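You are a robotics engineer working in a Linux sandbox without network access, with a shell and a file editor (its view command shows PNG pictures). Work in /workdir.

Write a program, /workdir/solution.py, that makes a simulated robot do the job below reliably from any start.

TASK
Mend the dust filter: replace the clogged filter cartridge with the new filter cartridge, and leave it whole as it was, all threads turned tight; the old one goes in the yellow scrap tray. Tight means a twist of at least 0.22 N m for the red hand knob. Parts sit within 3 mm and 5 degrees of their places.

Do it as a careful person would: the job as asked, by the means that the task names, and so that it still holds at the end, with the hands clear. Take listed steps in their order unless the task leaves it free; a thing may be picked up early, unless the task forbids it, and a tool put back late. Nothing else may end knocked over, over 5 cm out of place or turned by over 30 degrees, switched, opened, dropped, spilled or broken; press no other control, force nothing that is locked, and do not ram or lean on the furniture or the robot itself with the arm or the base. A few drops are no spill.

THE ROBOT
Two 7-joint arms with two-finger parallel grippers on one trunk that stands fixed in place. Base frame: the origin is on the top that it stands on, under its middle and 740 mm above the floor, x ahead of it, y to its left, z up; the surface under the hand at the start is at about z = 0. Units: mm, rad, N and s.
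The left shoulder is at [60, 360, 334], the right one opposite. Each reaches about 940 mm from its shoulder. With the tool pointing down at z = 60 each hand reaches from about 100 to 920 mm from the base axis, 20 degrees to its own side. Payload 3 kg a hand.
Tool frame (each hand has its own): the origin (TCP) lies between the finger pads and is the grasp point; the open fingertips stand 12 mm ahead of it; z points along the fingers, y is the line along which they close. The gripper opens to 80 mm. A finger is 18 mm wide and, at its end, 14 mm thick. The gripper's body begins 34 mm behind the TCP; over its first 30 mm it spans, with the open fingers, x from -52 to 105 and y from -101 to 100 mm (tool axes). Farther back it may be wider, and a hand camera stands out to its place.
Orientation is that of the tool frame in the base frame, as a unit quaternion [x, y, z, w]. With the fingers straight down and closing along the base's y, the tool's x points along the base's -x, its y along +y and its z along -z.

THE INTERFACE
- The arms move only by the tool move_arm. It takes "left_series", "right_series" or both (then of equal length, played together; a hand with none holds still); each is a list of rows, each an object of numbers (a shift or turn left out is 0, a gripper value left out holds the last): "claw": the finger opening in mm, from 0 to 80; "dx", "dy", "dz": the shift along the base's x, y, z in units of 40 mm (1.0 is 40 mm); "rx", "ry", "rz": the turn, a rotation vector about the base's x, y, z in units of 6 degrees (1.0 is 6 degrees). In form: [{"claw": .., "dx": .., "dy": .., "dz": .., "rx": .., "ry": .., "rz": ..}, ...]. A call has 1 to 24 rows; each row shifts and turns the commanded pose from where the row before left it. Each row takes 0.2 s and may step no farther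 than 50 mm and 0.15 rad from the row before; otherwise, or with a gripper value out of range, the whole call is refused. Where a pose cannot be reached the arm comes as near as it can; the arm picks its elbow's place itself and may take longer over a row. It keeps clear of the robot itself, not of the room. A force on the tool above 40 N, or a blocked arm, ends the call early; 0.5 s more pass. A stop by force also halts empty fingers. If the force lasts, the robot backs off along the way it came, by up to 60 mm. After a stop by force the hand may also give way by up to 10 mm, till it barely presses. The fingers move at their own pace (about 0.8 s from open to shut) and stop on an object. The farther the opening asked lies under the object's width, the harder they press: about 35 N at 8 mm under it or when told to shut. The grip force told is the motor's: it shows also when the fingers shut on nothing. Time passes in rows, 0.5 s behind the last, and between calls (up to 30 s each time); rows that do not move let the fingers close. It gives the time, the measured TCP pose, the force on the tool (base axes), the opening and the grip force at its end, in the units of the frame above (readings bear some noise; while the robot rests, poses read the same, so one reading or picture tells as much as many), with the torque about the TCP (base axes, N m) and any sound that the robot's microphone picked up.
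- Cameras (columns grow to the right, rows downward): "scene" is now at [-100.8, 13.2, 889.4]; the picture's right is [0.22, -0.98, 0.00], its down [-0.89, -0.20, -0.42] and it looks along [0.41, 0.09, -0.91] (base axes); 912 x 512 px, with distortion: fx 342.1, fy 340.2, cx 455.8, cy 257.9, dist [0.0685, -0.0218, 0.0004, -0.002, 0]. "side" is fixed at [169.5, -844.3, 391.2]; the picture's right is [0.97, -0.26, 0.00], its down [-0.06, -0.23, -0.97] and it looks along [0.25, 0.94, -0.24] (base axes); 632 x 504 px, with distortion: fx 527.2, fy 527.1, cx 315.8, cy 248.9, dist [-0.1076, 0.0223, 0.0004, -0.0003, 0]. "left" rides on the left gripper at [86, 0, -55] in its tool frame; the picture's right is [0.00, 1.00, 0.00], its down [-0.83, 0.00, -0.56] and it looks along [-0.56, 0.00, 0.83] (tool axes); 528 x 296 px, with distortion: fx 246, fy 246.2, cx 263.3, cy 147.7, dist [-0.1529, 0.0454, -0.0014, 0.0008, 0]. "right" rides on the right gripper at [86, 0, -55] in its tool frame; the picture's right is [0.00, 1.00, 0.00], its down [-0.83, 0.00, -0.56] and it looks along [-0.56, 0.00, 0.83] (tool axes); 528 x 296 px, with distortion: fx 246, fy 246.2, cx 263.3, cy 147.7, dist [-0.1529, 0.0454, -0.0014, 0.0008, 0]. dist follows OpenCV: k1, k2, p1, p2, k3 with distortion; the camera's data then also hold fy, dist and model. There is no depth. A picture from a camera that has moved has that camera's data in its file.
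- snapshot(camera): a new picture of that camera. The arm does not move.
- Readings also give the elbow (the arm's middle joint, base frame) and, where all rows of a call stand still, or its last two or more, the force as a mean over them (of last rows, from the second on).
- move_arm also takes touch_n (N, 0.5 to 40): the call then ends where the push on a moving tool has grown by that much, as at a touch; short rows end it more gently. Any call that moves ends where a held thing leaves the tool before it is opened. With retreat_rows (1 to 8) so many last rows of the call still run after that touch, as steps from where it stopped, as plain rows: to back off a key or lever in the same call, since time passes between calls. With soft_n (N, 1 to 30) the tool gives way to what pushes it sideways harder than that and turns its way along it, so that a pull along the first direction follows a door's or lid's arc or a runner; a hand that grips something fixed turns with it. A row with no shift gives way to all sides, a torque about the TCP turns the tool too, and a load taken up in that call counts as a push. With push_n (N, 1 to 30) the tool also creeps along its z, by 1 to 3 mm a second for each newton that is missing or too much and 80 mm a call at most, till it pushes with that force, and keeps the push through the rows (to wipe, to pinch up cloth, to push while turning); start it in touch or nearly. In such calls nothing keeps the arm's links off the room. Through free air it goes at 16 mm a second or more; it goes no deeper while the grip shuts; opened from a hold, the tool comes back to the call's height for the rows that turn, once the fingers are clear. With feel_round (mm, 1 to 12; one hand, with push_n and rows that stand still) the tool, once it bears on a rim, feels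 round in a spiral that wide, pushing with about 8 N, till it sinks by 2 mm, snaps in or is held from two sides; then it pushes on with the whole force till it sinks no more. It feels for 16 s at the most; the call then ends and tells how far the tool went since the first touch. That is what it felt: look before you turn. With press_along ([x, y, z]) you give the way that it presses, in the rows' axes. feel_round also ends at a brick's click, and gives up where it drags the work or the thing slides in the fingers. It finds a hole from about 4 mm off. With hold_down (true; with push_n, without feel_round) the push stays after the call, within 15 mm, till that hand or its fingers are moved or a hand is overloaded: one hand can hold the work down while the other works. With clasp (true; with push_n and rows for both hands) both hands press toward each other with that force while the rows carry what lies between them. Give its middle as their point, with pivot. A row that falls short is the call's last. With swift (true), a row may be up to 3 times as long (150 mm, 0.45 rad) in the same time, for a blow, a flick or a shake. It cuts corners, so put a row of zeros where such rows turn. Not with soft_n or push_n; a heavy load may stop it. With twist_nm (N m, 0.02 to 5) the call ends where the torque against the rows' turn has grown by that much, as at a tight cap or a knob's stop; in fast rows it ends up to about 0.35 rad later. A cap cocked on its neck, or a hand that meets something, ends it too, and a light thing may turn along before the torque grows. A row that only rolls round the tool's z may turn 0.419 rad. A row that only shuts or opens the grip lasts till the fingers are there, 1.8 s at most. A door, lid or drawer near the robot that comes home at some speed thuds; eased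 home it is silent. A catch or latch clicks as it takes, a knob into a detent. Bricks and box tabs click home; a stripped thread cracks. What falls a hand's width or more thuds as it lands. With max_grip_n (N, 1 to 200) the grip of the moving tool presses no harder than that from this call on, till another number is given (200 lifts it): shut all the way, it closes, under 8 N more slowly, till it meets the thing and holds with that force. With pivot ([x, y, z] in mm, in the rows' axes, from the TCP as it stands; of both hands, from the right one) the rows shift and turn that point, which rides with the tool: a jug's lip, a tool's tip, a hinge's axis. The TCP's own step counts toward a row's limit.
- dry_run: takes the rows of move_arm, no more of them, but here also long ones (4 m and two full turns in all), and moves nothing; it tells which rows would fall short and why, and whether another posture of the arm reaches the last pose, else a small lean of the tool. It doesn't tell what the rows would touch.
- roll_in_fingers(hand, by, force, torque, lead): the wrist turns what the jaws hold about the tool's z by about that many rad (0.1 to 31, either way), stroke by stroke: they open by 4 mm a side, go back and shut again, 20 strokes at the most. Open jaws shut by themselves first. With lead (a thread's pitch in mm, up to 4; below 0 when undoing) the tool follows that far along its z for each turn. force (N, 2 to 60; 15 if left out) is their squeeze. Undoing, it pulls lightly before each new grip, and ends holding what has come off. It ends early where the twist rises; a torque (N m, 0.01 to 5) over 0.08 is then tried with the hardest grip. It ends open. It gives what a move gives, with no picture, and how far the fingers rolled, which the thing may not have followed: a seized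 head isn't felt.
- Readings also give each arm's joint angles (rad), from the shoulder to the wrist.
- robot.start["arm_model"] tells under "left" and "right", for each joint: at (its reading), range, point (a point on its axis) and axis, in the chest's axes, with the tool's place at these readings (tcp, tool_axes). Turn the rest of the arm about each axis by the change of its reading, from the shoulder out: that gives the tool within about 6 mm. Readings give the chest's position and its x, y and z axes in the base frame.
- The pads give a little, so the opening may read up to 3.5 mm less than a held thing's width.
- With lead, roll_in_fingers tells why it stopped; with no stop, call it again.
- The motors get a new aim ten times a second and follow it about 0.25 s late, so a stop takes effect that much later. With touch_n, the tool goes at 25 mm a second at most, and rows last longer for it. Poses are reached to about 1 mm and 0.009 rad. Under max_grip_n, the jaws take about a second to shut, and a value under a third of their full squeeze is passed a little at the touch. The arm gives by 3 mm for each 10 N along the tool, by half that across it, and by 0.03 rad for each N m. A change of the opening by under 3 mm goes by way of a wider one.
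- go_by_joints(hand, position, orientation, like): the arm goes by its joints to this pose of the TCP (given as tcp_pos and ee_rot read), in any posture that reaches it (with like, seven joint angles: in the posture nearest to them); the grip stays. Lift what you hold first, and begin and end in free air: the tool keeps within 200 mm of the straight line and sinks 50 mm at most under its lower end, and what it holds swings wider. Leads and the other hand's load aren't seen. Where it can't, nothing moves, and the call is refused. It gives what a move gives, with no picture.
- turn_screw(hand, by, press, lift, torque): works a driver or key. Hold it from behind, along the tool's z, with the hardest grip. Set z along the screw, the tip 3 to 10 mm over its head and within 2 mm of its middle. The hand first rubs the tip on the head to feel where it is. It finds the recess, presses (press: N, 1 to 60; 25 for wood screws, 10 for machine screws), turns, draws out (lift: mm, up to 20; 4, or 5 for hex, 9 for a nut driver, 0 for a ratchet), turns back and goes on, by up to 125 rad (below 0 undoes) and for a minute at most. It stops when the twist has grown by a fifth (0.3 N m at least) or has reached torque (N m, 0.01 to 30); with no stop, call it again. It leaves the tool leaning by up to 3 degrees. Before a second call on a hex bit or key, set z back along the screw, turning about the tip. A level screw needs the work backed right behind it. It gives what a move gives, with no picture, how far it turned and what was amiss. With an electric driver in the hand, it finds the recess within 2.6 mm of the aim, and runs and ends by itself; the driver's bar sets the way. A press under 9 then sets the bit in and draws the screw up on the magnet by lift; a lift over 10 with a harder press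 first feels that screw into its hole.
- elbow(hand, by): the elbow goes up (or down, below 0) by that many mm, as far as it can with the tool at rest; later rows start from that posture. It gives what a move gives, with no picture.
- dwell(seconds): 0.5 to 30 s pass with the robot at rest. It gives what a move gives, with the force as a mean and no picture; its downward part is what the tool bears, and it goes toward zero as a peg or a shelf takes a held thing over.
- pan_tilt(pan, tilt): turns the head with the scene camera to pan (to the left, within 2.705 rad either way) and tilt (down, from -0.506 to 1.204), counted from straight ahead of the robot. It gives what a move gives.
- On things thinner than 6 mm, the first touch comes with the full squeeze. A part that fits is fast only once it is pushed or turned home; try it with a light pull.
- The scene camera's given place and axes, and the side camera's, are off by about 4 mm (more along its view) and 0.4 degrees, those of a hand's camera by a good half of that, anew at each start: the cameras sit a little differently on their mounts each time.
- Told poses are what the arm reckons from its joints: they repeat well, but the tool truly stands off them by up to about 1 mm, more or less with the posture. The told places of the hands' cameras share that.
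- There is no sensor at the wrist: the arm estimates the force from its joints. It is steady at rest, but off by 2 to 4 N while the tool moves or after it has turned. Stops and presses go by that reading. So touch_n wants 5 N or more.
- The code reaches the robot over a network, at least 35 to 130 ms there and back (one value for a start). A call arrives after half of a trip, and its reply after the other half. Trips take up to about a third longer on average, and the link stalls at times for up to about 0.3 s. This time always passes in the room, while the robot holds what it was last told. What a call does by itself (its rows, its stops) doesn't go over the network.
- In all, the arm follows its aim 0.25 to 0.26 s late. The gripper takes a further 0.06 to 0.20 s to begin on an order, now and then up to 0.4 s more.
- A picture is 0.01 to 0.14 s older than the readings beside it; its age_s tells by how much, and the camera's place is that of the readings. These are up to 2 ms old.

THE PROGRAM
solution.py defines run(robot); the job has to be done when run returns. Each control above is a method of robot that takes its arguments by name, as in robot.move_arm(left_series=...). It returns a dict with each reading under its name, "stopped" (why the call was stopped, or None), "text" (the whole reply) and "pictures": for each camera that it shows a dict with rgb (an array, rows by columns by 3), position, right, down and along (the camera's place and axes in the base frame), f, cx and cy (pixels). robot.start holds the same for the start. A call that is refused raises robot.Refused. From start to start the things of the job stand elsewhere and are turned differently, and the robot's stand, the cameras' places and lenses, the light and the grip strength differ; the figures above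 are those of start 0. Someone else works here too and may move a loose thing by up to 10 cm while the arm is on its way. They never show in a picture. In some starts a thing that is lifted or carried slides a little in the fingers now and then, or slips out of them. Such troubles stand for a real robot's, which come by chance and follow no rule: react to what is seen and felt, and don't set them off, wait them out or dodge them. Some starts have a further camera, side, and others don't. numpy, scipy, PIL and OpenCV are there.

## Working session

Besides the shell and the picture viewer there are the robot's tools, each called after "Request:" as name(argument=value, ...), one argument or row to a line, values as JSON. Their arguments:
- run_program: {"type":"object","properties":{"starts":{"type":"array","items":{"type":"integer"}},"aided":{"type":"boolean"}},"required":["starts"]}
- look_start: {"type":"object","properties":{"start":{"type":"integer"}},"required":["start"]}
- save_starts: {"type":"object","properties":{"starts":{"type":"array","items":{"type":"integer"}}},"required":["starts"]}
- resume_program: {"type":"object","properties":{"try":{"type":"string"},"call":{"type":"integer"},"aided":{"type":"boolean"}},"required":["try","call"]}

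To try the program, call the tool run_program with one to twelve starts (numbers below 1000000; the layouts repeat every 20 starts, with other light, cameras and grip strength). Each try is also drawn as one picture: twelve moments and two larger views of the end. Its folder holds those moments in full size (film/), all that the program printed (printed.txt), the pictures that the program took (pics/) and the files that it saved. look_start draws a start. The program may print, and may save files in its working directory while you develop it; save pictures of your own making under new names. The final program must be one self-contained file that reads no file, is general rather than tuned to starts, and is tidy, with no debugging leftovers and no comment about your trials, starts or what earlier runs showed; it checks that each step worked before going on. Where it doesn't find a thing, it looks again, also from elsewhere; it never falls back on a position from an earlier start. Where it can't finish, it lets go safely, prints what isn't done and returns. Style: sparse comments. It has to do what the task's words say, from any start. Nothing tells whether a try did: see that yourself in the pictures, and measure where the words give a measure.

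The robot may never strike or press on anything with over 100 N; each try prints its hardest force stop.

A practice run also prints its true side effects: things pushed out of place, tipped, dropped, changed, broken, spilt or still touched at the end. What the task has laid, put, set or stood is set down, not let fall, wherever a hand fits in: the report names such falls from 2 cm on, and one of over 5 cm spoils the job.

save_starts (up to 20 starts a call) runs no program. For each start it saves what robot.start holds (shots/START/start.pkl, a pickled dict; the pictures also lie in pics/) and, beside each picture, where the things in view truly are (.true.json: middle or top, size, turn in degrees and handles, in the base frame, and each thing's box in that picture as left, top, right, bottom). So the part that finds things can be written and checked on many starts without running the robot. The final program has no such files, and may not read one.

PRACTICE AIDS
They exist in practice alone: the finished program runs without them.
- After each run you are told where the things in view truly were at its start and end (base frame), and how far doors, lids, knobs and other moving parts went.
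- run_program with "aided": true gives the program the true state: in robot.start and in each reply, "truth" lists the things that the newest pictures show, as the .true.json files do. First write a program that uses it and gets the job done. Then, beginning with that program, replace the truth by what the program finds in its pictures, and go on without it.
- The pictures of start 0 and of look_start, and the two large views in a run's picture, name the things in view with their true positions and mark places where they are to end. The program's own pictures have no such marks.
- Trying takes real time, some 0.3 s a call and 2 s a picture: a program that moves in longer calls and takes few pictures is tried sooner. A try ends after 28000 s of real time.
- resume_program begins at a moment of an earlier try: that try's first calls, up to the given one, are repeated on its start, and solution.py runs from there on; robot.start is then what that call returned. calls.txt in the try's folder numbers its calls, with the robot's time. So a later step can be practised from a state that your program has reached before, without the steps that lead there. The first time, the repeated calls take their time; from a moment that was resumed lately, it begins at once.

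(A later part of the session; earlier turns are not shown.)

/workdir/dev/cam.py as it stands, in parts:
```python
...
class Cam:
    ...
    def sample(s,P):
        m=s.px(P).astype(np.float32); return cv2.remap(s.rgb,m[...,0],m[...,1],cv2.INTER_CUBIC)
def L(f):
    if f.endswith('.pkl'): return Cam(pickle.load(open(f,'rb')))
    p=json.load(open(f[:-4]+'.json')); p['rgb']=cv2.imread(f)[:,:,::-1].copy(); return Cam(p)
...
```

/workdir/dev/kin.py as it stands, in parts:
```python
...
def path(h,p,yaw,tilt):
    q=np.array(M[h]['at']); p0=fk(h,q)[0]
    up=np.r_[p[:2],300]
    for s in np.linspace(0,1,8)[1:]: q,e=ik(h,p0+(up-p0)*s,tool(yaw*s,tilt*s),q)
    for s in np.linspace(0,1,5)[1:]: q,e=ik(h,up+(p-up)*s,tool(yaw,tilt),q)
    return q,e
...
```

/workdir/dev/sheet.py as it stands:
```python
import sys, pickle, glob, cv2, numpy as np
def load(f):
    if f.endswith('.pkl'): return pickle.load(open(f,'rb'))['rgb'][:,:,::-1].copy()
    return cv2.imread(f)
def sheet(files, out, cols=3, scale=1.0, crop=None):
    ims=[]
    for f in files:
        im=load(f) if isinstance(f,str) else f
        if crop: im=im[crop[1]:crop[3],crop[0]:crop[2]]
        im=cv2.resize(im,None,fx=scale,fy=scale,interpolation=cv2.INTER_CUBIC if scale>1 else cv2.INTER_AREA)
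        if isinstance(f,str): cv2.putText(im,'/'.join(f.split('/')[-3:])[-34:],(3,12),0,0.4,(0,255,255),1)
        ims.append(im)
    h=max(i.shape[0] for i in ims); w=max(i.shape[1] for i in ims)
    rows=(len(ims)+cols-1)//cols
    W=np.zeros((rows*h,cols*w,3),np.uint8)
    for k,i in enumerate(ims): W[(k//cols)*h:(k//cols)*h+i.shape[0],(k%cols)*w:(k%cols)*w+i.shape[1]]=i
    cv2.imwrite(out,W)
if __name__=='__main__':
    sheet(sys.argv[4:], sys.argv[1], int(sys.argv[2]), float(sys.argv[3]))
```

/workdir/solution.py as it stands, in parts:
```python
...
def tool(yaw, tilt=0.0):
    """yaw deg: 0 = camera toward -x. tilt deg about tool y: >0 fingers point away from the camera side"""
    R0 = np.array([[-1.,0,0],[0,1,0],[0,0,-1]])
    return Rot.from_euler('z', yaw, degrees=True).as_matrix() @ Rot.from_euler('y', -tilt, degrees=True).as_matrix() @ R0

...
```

View /workdir/v/a.png

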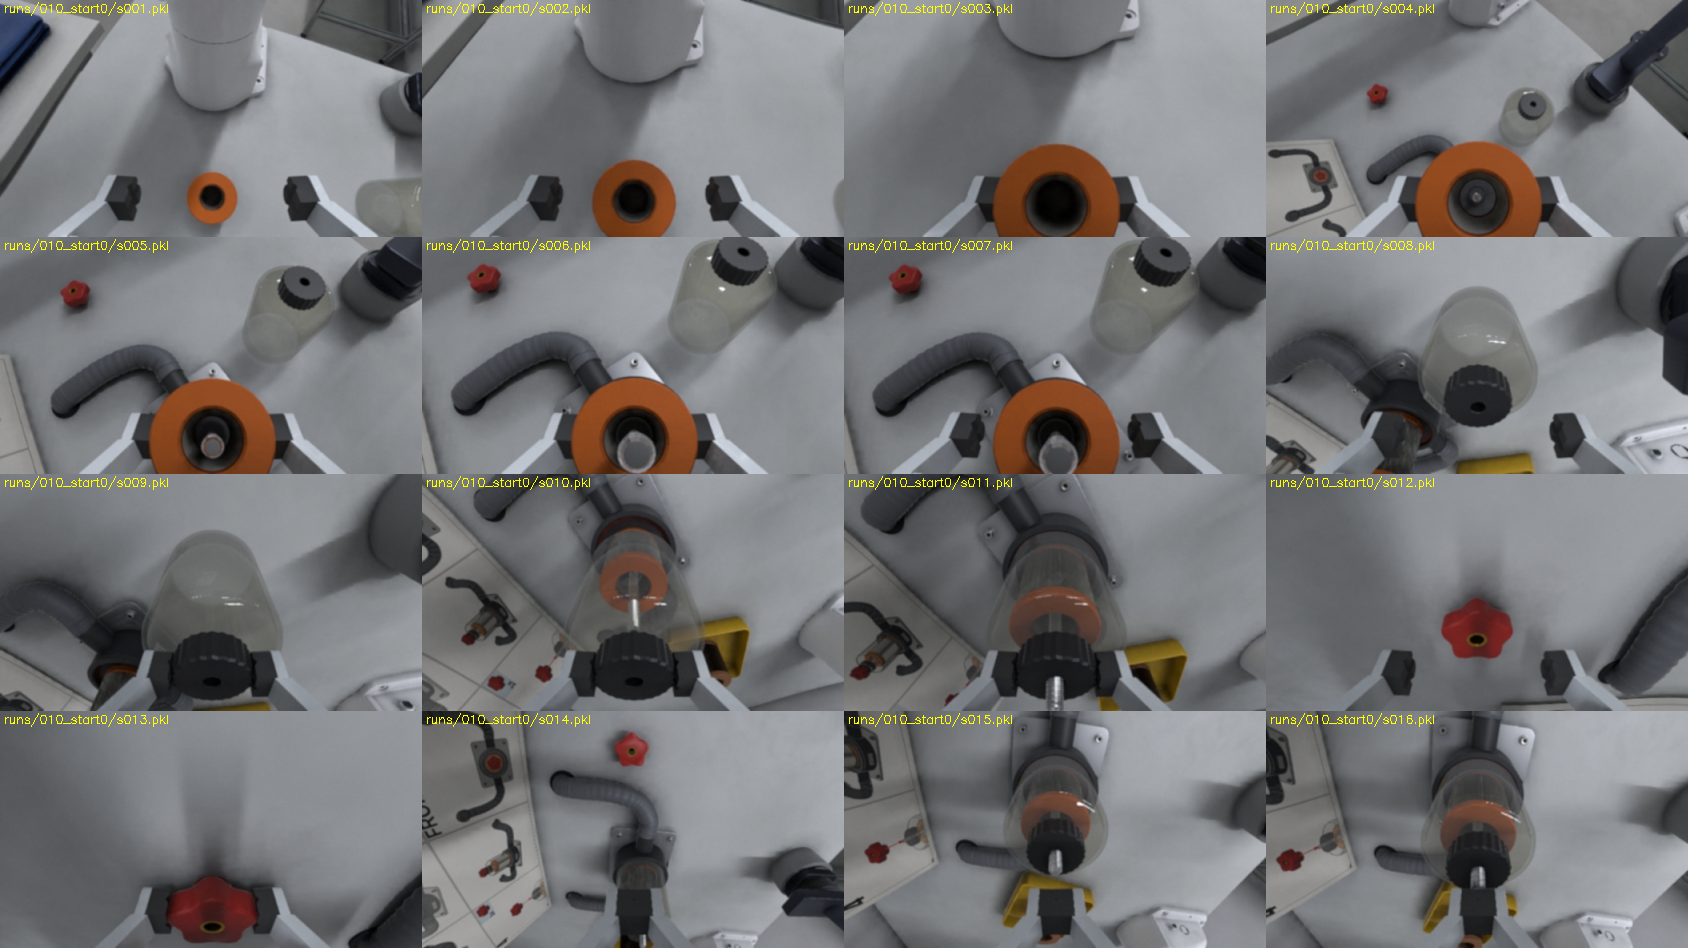

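```bash
cd /workdir; python3 - <<'E'
import sys; sys.path.insert(0,'dev')
from cam import *
from sheet import sheet
ims=[]
for s in (0,3,10,17,8,16):
    c=L(f'shots/{s}/pics/000_scene.png')
    a=np.arange(1000,-300,-2.5); b=np.arange(900,-900,-2.5)
    P=np.stack(np.broadcast_arrays(a[:,None],b[None,:],0.),-1)
    im=cv2.convertScaleAbs(c.sample(P)[:,:,::-1],alpha=1.3)
    for x in range(-200,1000,100): cv2.line(im,(0,int((1000-x)/2.5)),(720,int((1000-x)/2.5)),(0,255,255) if x==0 else (0,140,0),1); cv2.putText(im,str(x),(0,int((1000-x)/2.5)),0,0.35,(0,255,255))
    for y in range(-800,900,100): cv2.line(im,(int((900-y)/2.5),0),(int((900-y)/2.5),520),(0,255,255) if y==0 else (0,140,0),1); cv2.putText(im,str(y),(int((900-y)/2.5),10),0,0.35,(0,255,255))
    ims.append(im)
sheet(ims,'v/a.png',2,1.0)
E
cat dev/e12.py; tail -40 runs/017_start0/printed.txt | cut -c1-220
```

```text
def run(robot):
    b = Bot(robot); h='right'
    c = np.array([327,12,0.])
    def T():
        t=b.do('snapshot',camera='side')['truth']; k=[x for x in t if 'knob' in x['name']][0]; w=[x for x in t if 'bowl' in x['name']][0]; return k['yaw'],k['foot_top_z'][0],w['yaw']
    def S(tag,r): print(tag, round(b.ang(h)[0],1), r[h+'_tcp_pos'][2], r[h+'_wrist_force'][2], r[h+'_ft_torque'][2], b.gap(h), (r['stopped'] or '')[:40], [l for l in r['text'].split('\n') if not l.startswith(('left','right','chest','head','time','stop'))], T())
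    b.go(h, [500,-150,400], 0,quiet=True)
    b.go(h, c+[0,0,230], 90,claw=60,quiet=True)
    b.go(h, c+[0,0,166], 90, step=15,quiet=True)
    r=b.do('move_arm',right_series=[dict(claw=0)]); S('grip',r)
    for i in range(5):
        r=b.do('move_arm',right_series=[dict(rz=0.7)]*2+[{},{}]); S('undo',r)
    r=b.do('move_arm',right_series=[dict(rz=2)]*4+[{},{}]); S('undo',r)
    r=b.do('move_arm',right_series=[dict(rz=-2)]*3+[{},{}]); S('do',r)
    for i in range(22):
        r=b.do('move_arm',right_series=[dict(rz=-0.7)]*2+[{},{}]); S('step',r)
        if r['stopped'] or r[h+'_ft_torque'][2]>2.5: break
grip 89.9 165.8 -3.0 -0.23 41.9  [] (-90.0, 148.0, -90.0)
undo 98.1 165.8 -3.5 -0.16 41.9  [] (-82.0, 148.0, -90.0)
undo 106.8 165.8 -2.2 -0.22 41.9  [] (-73.0, 148.0, -90.0)
undo 115.1 165.9 -2.7 -0.26 41.9  [] (-65.0, 148.0, -90.0)
undo 123.5 165.9 -2.8 -0.22 41.9  [] (-56.0, 148.0, -90.0)
undo 131.8 165.9 -2.6 -0.23 41.9  [] (-48.0, 148.0, -90.0)
undo 179.9 166.1 -4.9 -0.23 41.9  [] (0.0, 148.0, -90.0)
do 143.8 166.0 -4.4 -0.26 41.9  [] (-36.0, 148.0, -90.0)
step 135.3 165.9 -4.1 -0.2 41.9  [] (-45.0, 148.0, -90.0)
step 127.1 165.9 -3.6 -0.3 41.9  [] (-53.0, 148.0, -90.0)
step 118.9 165.9 -3.6 -0.13 41.9  [] (-61.0, 148.0, -90.0)
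step 110.4 165.8 -4.4 -0.15 41.9  [] (-70.0, 148.0, -90.0)
step 101.9 165.8 -3.7 -0.13 41.9  [] (-78.0, 148.0, -90.0)
step 93.4 165.8 -3.3 -0.07 41.9  [] (-86.0, 148.0, -90.0)
step 85.4 165.8 -3.9 -0.19 41.9  [] (-95.0, 148.0, -90.0)
step 77.0 165.7 -2.8 0.01 41.9  [] (-103.0, 148.0, -90.0)
step 68.7 165.7 0.0 0.3 41.9  [] (-111.0, 148.0, -90.0)
step 60.5 165.8 -1.1 0.16 41.6  [] (-118.0, 148.0, -90.0)
step 52.0 166.1 -2.2 0.06 41.2  [] (-119.0, 148.0, -90.0)
step 43.5 166.0 -2.1 -0.07 39.6  [] (-120.0, 148.0, -90.0)
step 35.7 165.9 -2.0 0.41 39.6  [] (-127.0, 148.0, -90.0)
step 27.8 166.2 -2.6 0.66 40.3  [] (-132.0, 148.0, -90.0)
step 19.2 166.1 -1.0 0.82 40.9  [] (-135.0, 148.0, -90.0)
step 10.9 165.9 3.5 0.61 41.6  [] (-135.0, 148.0, -90.0)
step 1.6 166.1 -0.1 0.29 41.2  [] (-135.0, 148.0, -90.0)
step -7.1 165.5 0.0 0.29 39.6  [] (-135.0, 148.0, -90.0)
step -14.0 166.1 4.6 0.93 40.3  [] (-136.0, 148.0, -90.0)
step -23.3 166.0 0.6 0.59 41.6  [] (-136.0, 148.0, -90.0)
step -31.8 166.1 1.8 0.69 41.6  [] (-136.0, 148.0, -90.0)
step -40.7 166.0 7.1 0.66 38.9  [] (-137.0, 148.0, -90.0)
```

View /workdir/v/a.png

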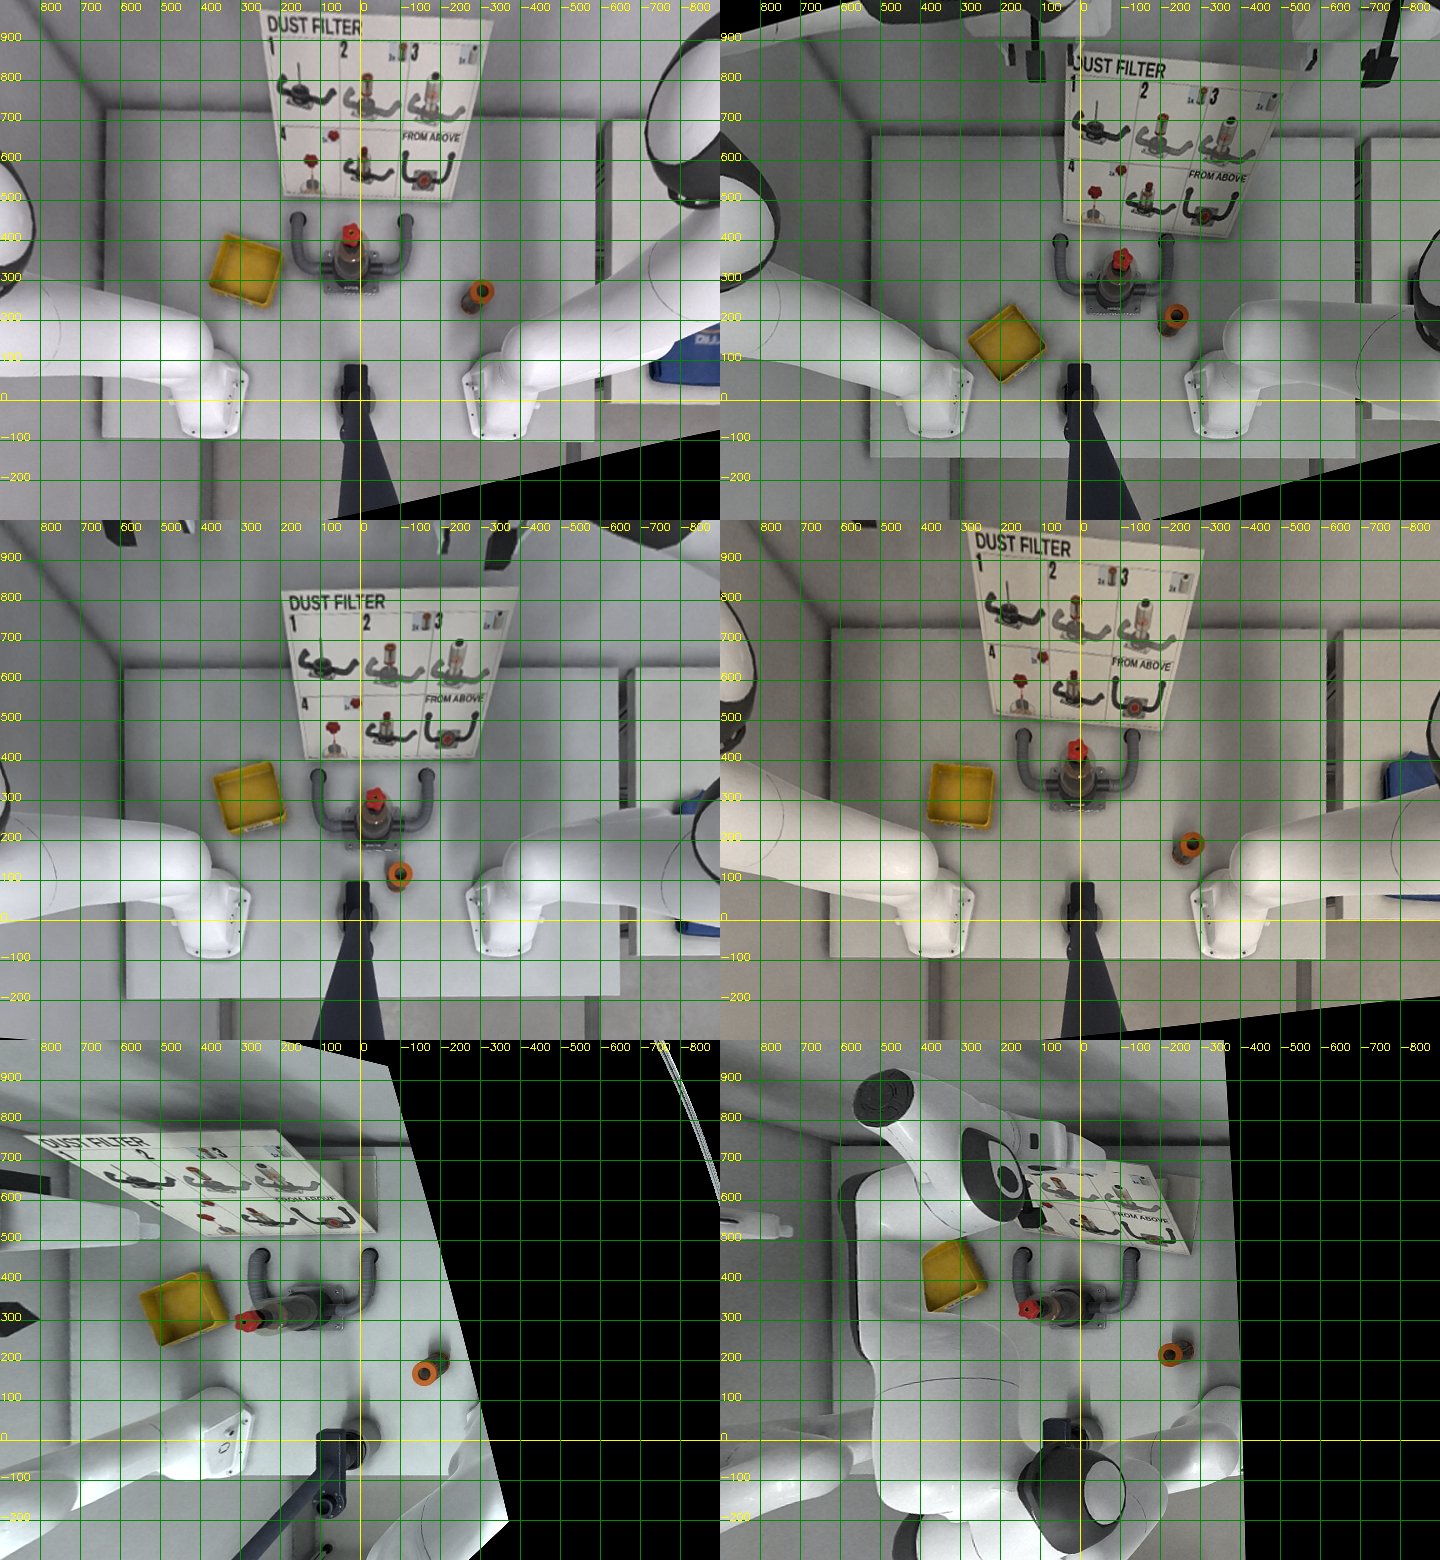

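```bash
cd /workdir
mkdir -p src; cat > src/a_base.py <<'E'
"""Change the cartridge of the dust filter.

Lengths are in mm and angles in degrees. A tool pose is (x, y, z, yaw, lean): the fingers close
along a level line, and the hand leans from upright toward the bearing yaw, camera uppermost.
"""
import math
import pickle, traceback  # DBG

import cv2
import numpy as np
from scipy.optimize import least_squares, minimize
from scipy.spatial.transform import Rotation

UP = np.array([0.0, 0.0, 1.0])
PITCH = 1.25
ROD_TOP = 165.0
TRAVEL_HEIGHT = 300.0
TRAY_SIZE = np.array([150.0, 140.0])
TRAY_FLOOR, TRAY_RIM = 4.0, 35.0


class Failure(Exception):
    """The job can't go on."""


class Retry(Exception):
    """A step went wrong in a way that a fresh look may mend."""


class Part:
    """A loose part: its measures, and where it was last seen (foot, axis, spin of the lobes)."""

    def __init__(self, name, radius, height, grip, width, seat, lean, balls):
        self.name, self.radius, self.height = name, radius, height
        self.grip, self.width, self.seat, self.lean = grip, width, seat, lean
        self.balls = np.array(balls, float)
        self.foot, self.axis, self.spin = None, UP, 0.0
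        self.mounted = False

    def spheres(self, foot=None, axis=None):
        foot = self.foot if foot is None else foot
        axis = self.axis if axis is None else axis
        return np.c_[foot + self.balls[:, :1] * axis, self.balls[:, 1]]

    @property
    def slant(self):
        return math.degrees(math.acos(np.clip(self.axis[2], -1, 1)))


def make_parts():
    cartridge = (28, 75, 64, 55, 40, 55, [(18, 32), (38, 30), (57, 32)])
    return (Part('knob', 22, 24, 18, 41, 148, 0, [(14, 23)]),
            Part('bowl', 40, 108, 106, 39.6, 40, 0, [(22, 44), (62, 44), (96, 23)]),
            Part('clogged cartridge', *cartridge), Part('new cartridge', *cartridge))


def unit_vector(v):
    v = np.asarray(v, float)
    return v / np.linalg.norm(v, axis=-1, keepdims=True)


def heading(angle):
    a = np.radians(angle)
    return np.stack([np.cos(a), np.sin(a), np.zeros_like(a)], -1)


def bearing(v):
    return np.degrees(np.arctan2(v[..., 1], v[..., 0]))


def wrap(angle, period=360.0):
    return (angle + period / 2) % period - period / 2


def tool_axes(pose):
    pose = np.asarray(pose, float)
    out, lean = heading(pose[..., 3]), np.radians(pose[..., 4:5])
    return np.stack([np.sin(lean) * UP - np.cos(lean) * out, heading(pose[..., 3] + 90),
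                     -np.sin(lean) * out - np.cos(lean) * UP], -1)


def raised(pose, by):
    return np.asarray(pose, float) + [0, 0, by, 0, 0]


def at_height(pose, z):
    return raised(pose, z - pose[2])


def chain(a, b, radius):
    count = max(2, math.ceil(np.linalg.norm(np.subtract(a, b)) / radius) + 1)
    return np.c_[np.linspace(a, b, count), np.full(count, float(radius))]


E
cat > src/b_arm.py <<'E'
class Arm:
    """Kinematics of one arm, for many poses at once."""

    BODY = np.array([(0, y, -62, 32) for y in (-72, -36, 0, 36, 72)]
                    + [(-25, 0, -62, 28), (86, 0, -58, 25), (60, 0, -95, 25),
                       (0, 0, -120, 48), (0, 0, -170, 52), (0, 0, -230, 58)], float)

    def __init__(self, name, start):
        model = start['arm_model'][name]
        chest, frame = np.array(start['chest position']), np.array(start['chest axes'])
        self.name = name
        self.home = np.array(model['at'])
        self.low, self.high = np.array(model['range']).T
        self.points = np.array(model['point']) @ frame + chest
        self.axes = unit_vector(np.array(model['axis']) @ frame)
        self.tcp = np.array(model['tcp']) @ frame + chest
        self.tool = (np.array(model['tool_axes']) @ frame).T
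        self.shoulder = self.points[1]
        self.side = np.sign(self.shoulder[1])

    def forward(self, q):
        turn, shift = np.tile(np.eye(3), (len(q), 1, 1)), np.zeros((len(q), 3))
        points, axes = [], []
        for i, (point, axis) in enumerate(zip(self.points, self.axes)):
            points.append(turn @ point + shift)
            axes.append(turn @ axis)
            turn = turn @ Rotation.from_rotvec(np.outer(q[:, i] - self.home[i], axis)).as_matrix()
            shift = points[-1] - turn @ point
        return turn @ self.tcp + shift, turn @ self.tool, np.stack(points, 1), np.stack(axes, 1)

    def solve(self, poses):
        """Elbow-up joint angles for the poses, and how far (rad) each stays inside the limits."""
        poses = np.atleast_2d(poses)
        goal = tool_axes(poses)
        wrist = poses[:, :3] - 230 * goal[:, :, 2]
        swing = bearing(wrist - self.shoulder) - bearing(self.tcp - self.shoulder)
        roll = poses[:, 3] - (bearing(self.tool[:, 1]) - 90) - swing
        q = np.tile(self.home, (len(poses), 1))
        q[:, 0] += np.radians(swing) * self.axes[0, 2]
        q[:, 6] += np.radians(roll) * self.axes[6, 2]
        for _ in range(30):
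            q = np.clip(q, self.low, self.high)
            tcp, axes, points, joints = self.forward(q)
            twist = Rotation.from_matrix(goal @ axes.transpose(0, 2, 1)).as_rotvec()
            error = np.c_[(poses[:, :3] - tcp) / 300, twist]
            jac_t = np.concatenate([np.cross(joints, tcp[:, None] - points) / 300, joints], 2)
            jac = jac_t.transpose(0, 2, 1)
            inverse = jac_t @ np.linalg.inv(jac @ jac_t + 1e-3 * np.eye(6))
            wish = np.zeros_like(q)
            wish[:, 2] = -0.3 * q[:, 2]
            step = wish + (inverse @ (error[..., None] - jac @ wish[..., None]))[..., 0]
            q = q + step * np.minimum(1, 0.35 / (np.abs(step).max(1, keepdims=True) + 1e-9))
        margin = np.minimum(q - self.low, self.high - q).min(1)
        return q, np.where(np.linalg.norm(error, axis=1) < 0.01, margin, -1.0)

    def hand_spheres(self, tcp, axes, gap):
        fingers = [(0, s * (gap / 2 + 7 + wide), z, 9 + wide)
                   for s in (-1, 1) for z, wide in ((3, 0), (-10, 2), (-24, 4))]
        local = np.vstack([self.BODY, fingers])
        centres = tcp[:, None] + local[:, :3] @ axes.transpose(0, 2, 1)
        return np.dstack([centres, np.broadcast_to(local[:, 3], centres.shape[:2])])

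    def spheres(self, q, gap):
        """Spheres that cover the arm from the elbow on."""
        tcp, axes, points, _ = self.forward(np.atleast_2d(q))
        share = np.linspace(0, 1, 6)[:, None]
        centres = points[:, 3:4] * (1 - share) + points[:, 4:5] * share
        forearm = np.dstack([centres, np.full(centres.shape[:2], 68.0)])
        return np.concatenate([self.hand_spheres(tcp, axes, gap), forearm], 1)


class Hand:
    """Moves one arm and keeps its readings."""

    def __init__(self, robot, name):
        self.robot, self.name = robot, name
        self.arm = Arm(name, robot.start)
        self.camera_error = np.zeros(6)
        self.aim = np.zeros(5)
        self.note(robot.start)
        self.aim = self.pose.copy()
        self.rest = np.array([330, 380 * self.arm.side, 400, 0, 34])
        self.load = None

    def note(self, reply):
        def read(key):
            return np.array(reply[f'{self.name}_{key}'], float)
        self.axes = Rotation.from_quat(read('ee_rot')).as_matrix()
        yaw = self.aim[3] + wrap(bearing(self.axes[:, 1]) - 90 - self.aim[3])
        lean = math.degrees(math.atan2(-self.axes[:, 2] @ heading(yaw), -self.axes[2, 2]))
        self.pose = np.r_[read('tcp_pos'), yaw, lean]
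        self.joints, self.force = read('joint angles'), read('wrist_force')
        self.gap, self.twist = float(read('finger_gap')), read('ft_torque')[2]
        self.time = reply['time']  # DBG

    def rows(self, goal, step):
        """Rows along the straight way from the last aim to the goal."""
        change = goal - self.aim
        pure_roll = abs(goal[4]) < 1e-3 and abs(change[4]) < 1e-3 and not change[:2].any() and abs(change[2]) < 2
        turn = math.hypot(change[3], change[4]) / (23 if pure_roll else 8)
        count = max(1, math.ceil(np.linalg.norm(change[:3]) / step), math.ceil(turn))
        axes = tool_axes(np.linspace(self.aim, goal, count + 1))
        turns = Rotation.from_matrix(axes[1:] @ axes[:-1].transpose(0, 2, 1)).as_rotvec(degrees=True)
        self.aim = goal
        return [dict(zip(('dx', 'dy', 'dz', 'rx', 'ry', 'rz'), map(float, np.r_[change[:3] / count / 40, w / 6])))
                for w in turns]

    def play(self, rows, **options):
        """Run rows. False if they were stopped or the load was lost."""
        for i in range(0, len(rows), 24):
            reply = self.robot.move_arm(**{f'{self.name}_series': rows[i:i + 24]}, **options)
            self.note(reply)
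            log(self, reply, options)  # DBG
            if reply['stopped'] or self.lost_load():
                self.aim = self.pose.copy()
                return False
        return True

    def lost_load(self):
        return self.load is not None and abs(self.gap - self.load) > 5

    def move(self, *goals, step=45, claw=None, still=0, **options):
        rows = [row for goal in goals for row in self.rows(np.array(goal, float), step)]
        if claw is not None:
            rows[0]['claw'] = float(claw)
        return self.play(rows + [{}] * still, **options)

    def go(self, *goals, **options):
        """Move through free air, and insist on getting there."""
        done = self.move(*goals, **options)
        if self.lost_load():
            raise Retry('the part slipped out of the fingers')
        miss = np.abs(self.pose - goals[-1])
        if not done or miss[:3].max() > 6 or miss[3:].max() > 4:
            self.aim = self.pose.copy()
            raise Retry(f'the {self.name} hand did not get through')

    def settle(self, goal):
        """Take out the arm's small standing error at the goal."""
        for _ in range(3):
            miss = np.asarray(goal) - self.pose
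            if np.abs(miss[:2]).max() < 0.25 and abs(miss[2]) < 0.8 and abs(miss[4]) < 0.4:
                break
            self.go(self.aim + miss)

    def grip(self, opening, **options):
        self.load = None
        self.play([{'claw': float(opening)}], **options)

    def swing(self, goal, joints):
        """Go to the goal joint by joint, into the given posture. False if that is refused."""
        try:
            reply = self.robot.go_by_joints(
                hand=self.name, position=goal[:3].tolist(), like=joints.tolist(),
                orientation=Rotation.from_matrix(tool_axes(goal)).as_quat().tolist())
        except self.robot.Refused as why:  # DBGAS
            print('   refused', why)  # DBG
            return False
        self.aim = goal.copy()
        self.note(reply)
        self.aim = self.pose.copy()
        log(self, reply, {'swing': np.round(self.joints - joints, 1).tolist()})  # DBG
        return True

    def look(self):
        """A picture from the hand's camera, with the camera's mounting error taken out."""
        picture = snapshot(self.robot, self.name, self)  # DBG
        picture = self.robot.snapshot(camera=self.name)['pictures'][self.name]  # FINAL
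        return Camera(picture, self.pose[:3], self.axes, self.gap).corrected(self.camera_error)


E
cat > src/c_cam.py <<'E'
class Camera:
    """A picture with its lens and pose; for a hand's camera also the tool's pose."""

    def __init__(self, picture, tcp=None, tool=None, gap=None):
        self.picture, self.tcp, self.tool, self.gap = picture, tcp, tool, gap
        self.rgb = np.asarray(picture['rgb'])
        self.origin = np.array(picture['position'], float)
        self.frame = np.array([picture['right'], picture['down'], picture['along']], float)
        self.focal = np.array([picture['f'], picture.get('fy', picture['f'])], float)
        self.centre = np.array([picture['cx'], picture['cy']], float)
        self.dist = np.array(picture.get('dist', [0] * 5), float)

    def corrected(self, error):
        """The same picture, with the camera shifted (mm) and turned (degrees) in its own axes."""
        other = Camera(self.picture, self.tcp, self.tool, self.gap)
        other.origin = other.origin + error[:3] @ other.frame
        other.frame = Rotation.from_rotvec(error[3:], degrees=True).as_matrix() @ other.frame
        return other

    def pixels(self, points):
        q = (points - self.origin) @ self.frame.T
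        depth = np.maximum(q[..., 2], 1.0)
        x, y = np.clip(q[..., 0] / depth, -2, 2), np.clip(q[..., 1] / depth, -2, 2)
        k1, k2, p1, p2, k3 = self.dist
        r = np.minimum(x * x + y * y, 3.0)
        gain = 1 + r * (k1 + r * (k2 + r * k3))
        bent = [x * gain + 2 * p1 * x * y + p2 * (r + 2 * x * x), y * gain + p1 * (r + 2 * y * y) + 2 * p2 * x * y]
        return np.stack(bent, -1) * self.focal + self.centre

    def on_level(self, pixels, z):
        """Where the rays through the pixels meet the level z."""
        lens = np.array([[self.focal[0], 0, self.centre[0]], [0, self.focal[1], self.centre[1]], [0, 0, 1]])
        flat = cv2.undistortPointsIter(np.array(pixels, float).reshape(-1, 1, 2), lens, self.dist,
                                       None, None, (3, 30, 1e-8)).reshape(-1, 2)
        rays = np.c_[flat, np.ones(len(flat))] @ self.frame
        return self.origin + rays * ((z - self.origin[2]) / np.minimum(rays[:, 2], -1e-3))[:, None]


E
cat > src/dbg.py <<'E'
DBG = {'n': 0, 'truth': {}}  # DBG
def log(hand, reply, options):  # DBG
    extra = [l for l in reply['text'].split('\n') if not l.startswith(('left_', 'right_', 'left j', 'right j', 'chest', 'head', 'time', 'stopped'))]  # DBG
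    print('   ', hand.name[0], reply['time'], np.round(hand.pose, 1).tolist(), 'e', np.round(hand.pose - hand.aim, 1).tolist(), 'F', hand.force.tolist(), 'T', hand.twist, 'g', hand.gap, 'q', np.round(hand.joints, 1).tolist(), options or '', (reply['stopped'] or '')[:60], extra or '')  # DBG
def snapshot(robot, name, hand=None):  # DBG
    reply = robot.snapshot(camera=name)  # DBG
    picture = reply['pictures'][name]  # DBG
    DBG['n'] += 1  # DBG
    truth = reply.get('truth') or []  # DBG
    DBG['last'] = {t['name']: t for t in truth}  # DBG
    DBG['truth'].update(DBG['last'])  # DBG
    state = None if hand is None else (hand.pose, hand.axes, hand.gap, hand.camera_error)  # DBG
    pickle.dump(dict(picture, state=state, truth=truth, tag=DBG.get('tag'), cam=name), open('s%03d.pkl' % DBG['n'], 'wb'))  # DBG
    print('    pic', DBG['n'], name, DBG.get('tag'))  # DBG
    return picture  # DBG
E
cat > dev/build.py <<'E'
import sys,glob,re
mode=sys.argv[1] if len(sys.argv)>1 else 'dev'
out=sys.argv[2] if len(sys.argv)>2 else '/workdir/solution.py'
fs=sorted(f for f in glob.glob('/workdir/src/[a-z]_*.py'))
if mode!='final': fs.append('/workdir/src/dbg.py')
if mode=='stub': fs.append('/workdir/src/stub.py')
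fs+=sys.argv[3:]
L=[]
for f in fs:
    for l in open(f):
        s=l.rstrip('\n')
        if mode=='final':
            if s.endswith('# DBG'): continue
            if s.endswith('# DBGAS'): s=re.sub(r' as \w+:  # DBGAS',':',s)
            s=s.replace('  # FINAL','')
        elif s.endswith('# FINAL'): continue
        L.append(s)
open(out,'w').write('\n'.join(L).rstrip()+'\n')
E
```

```text
(no output)
```

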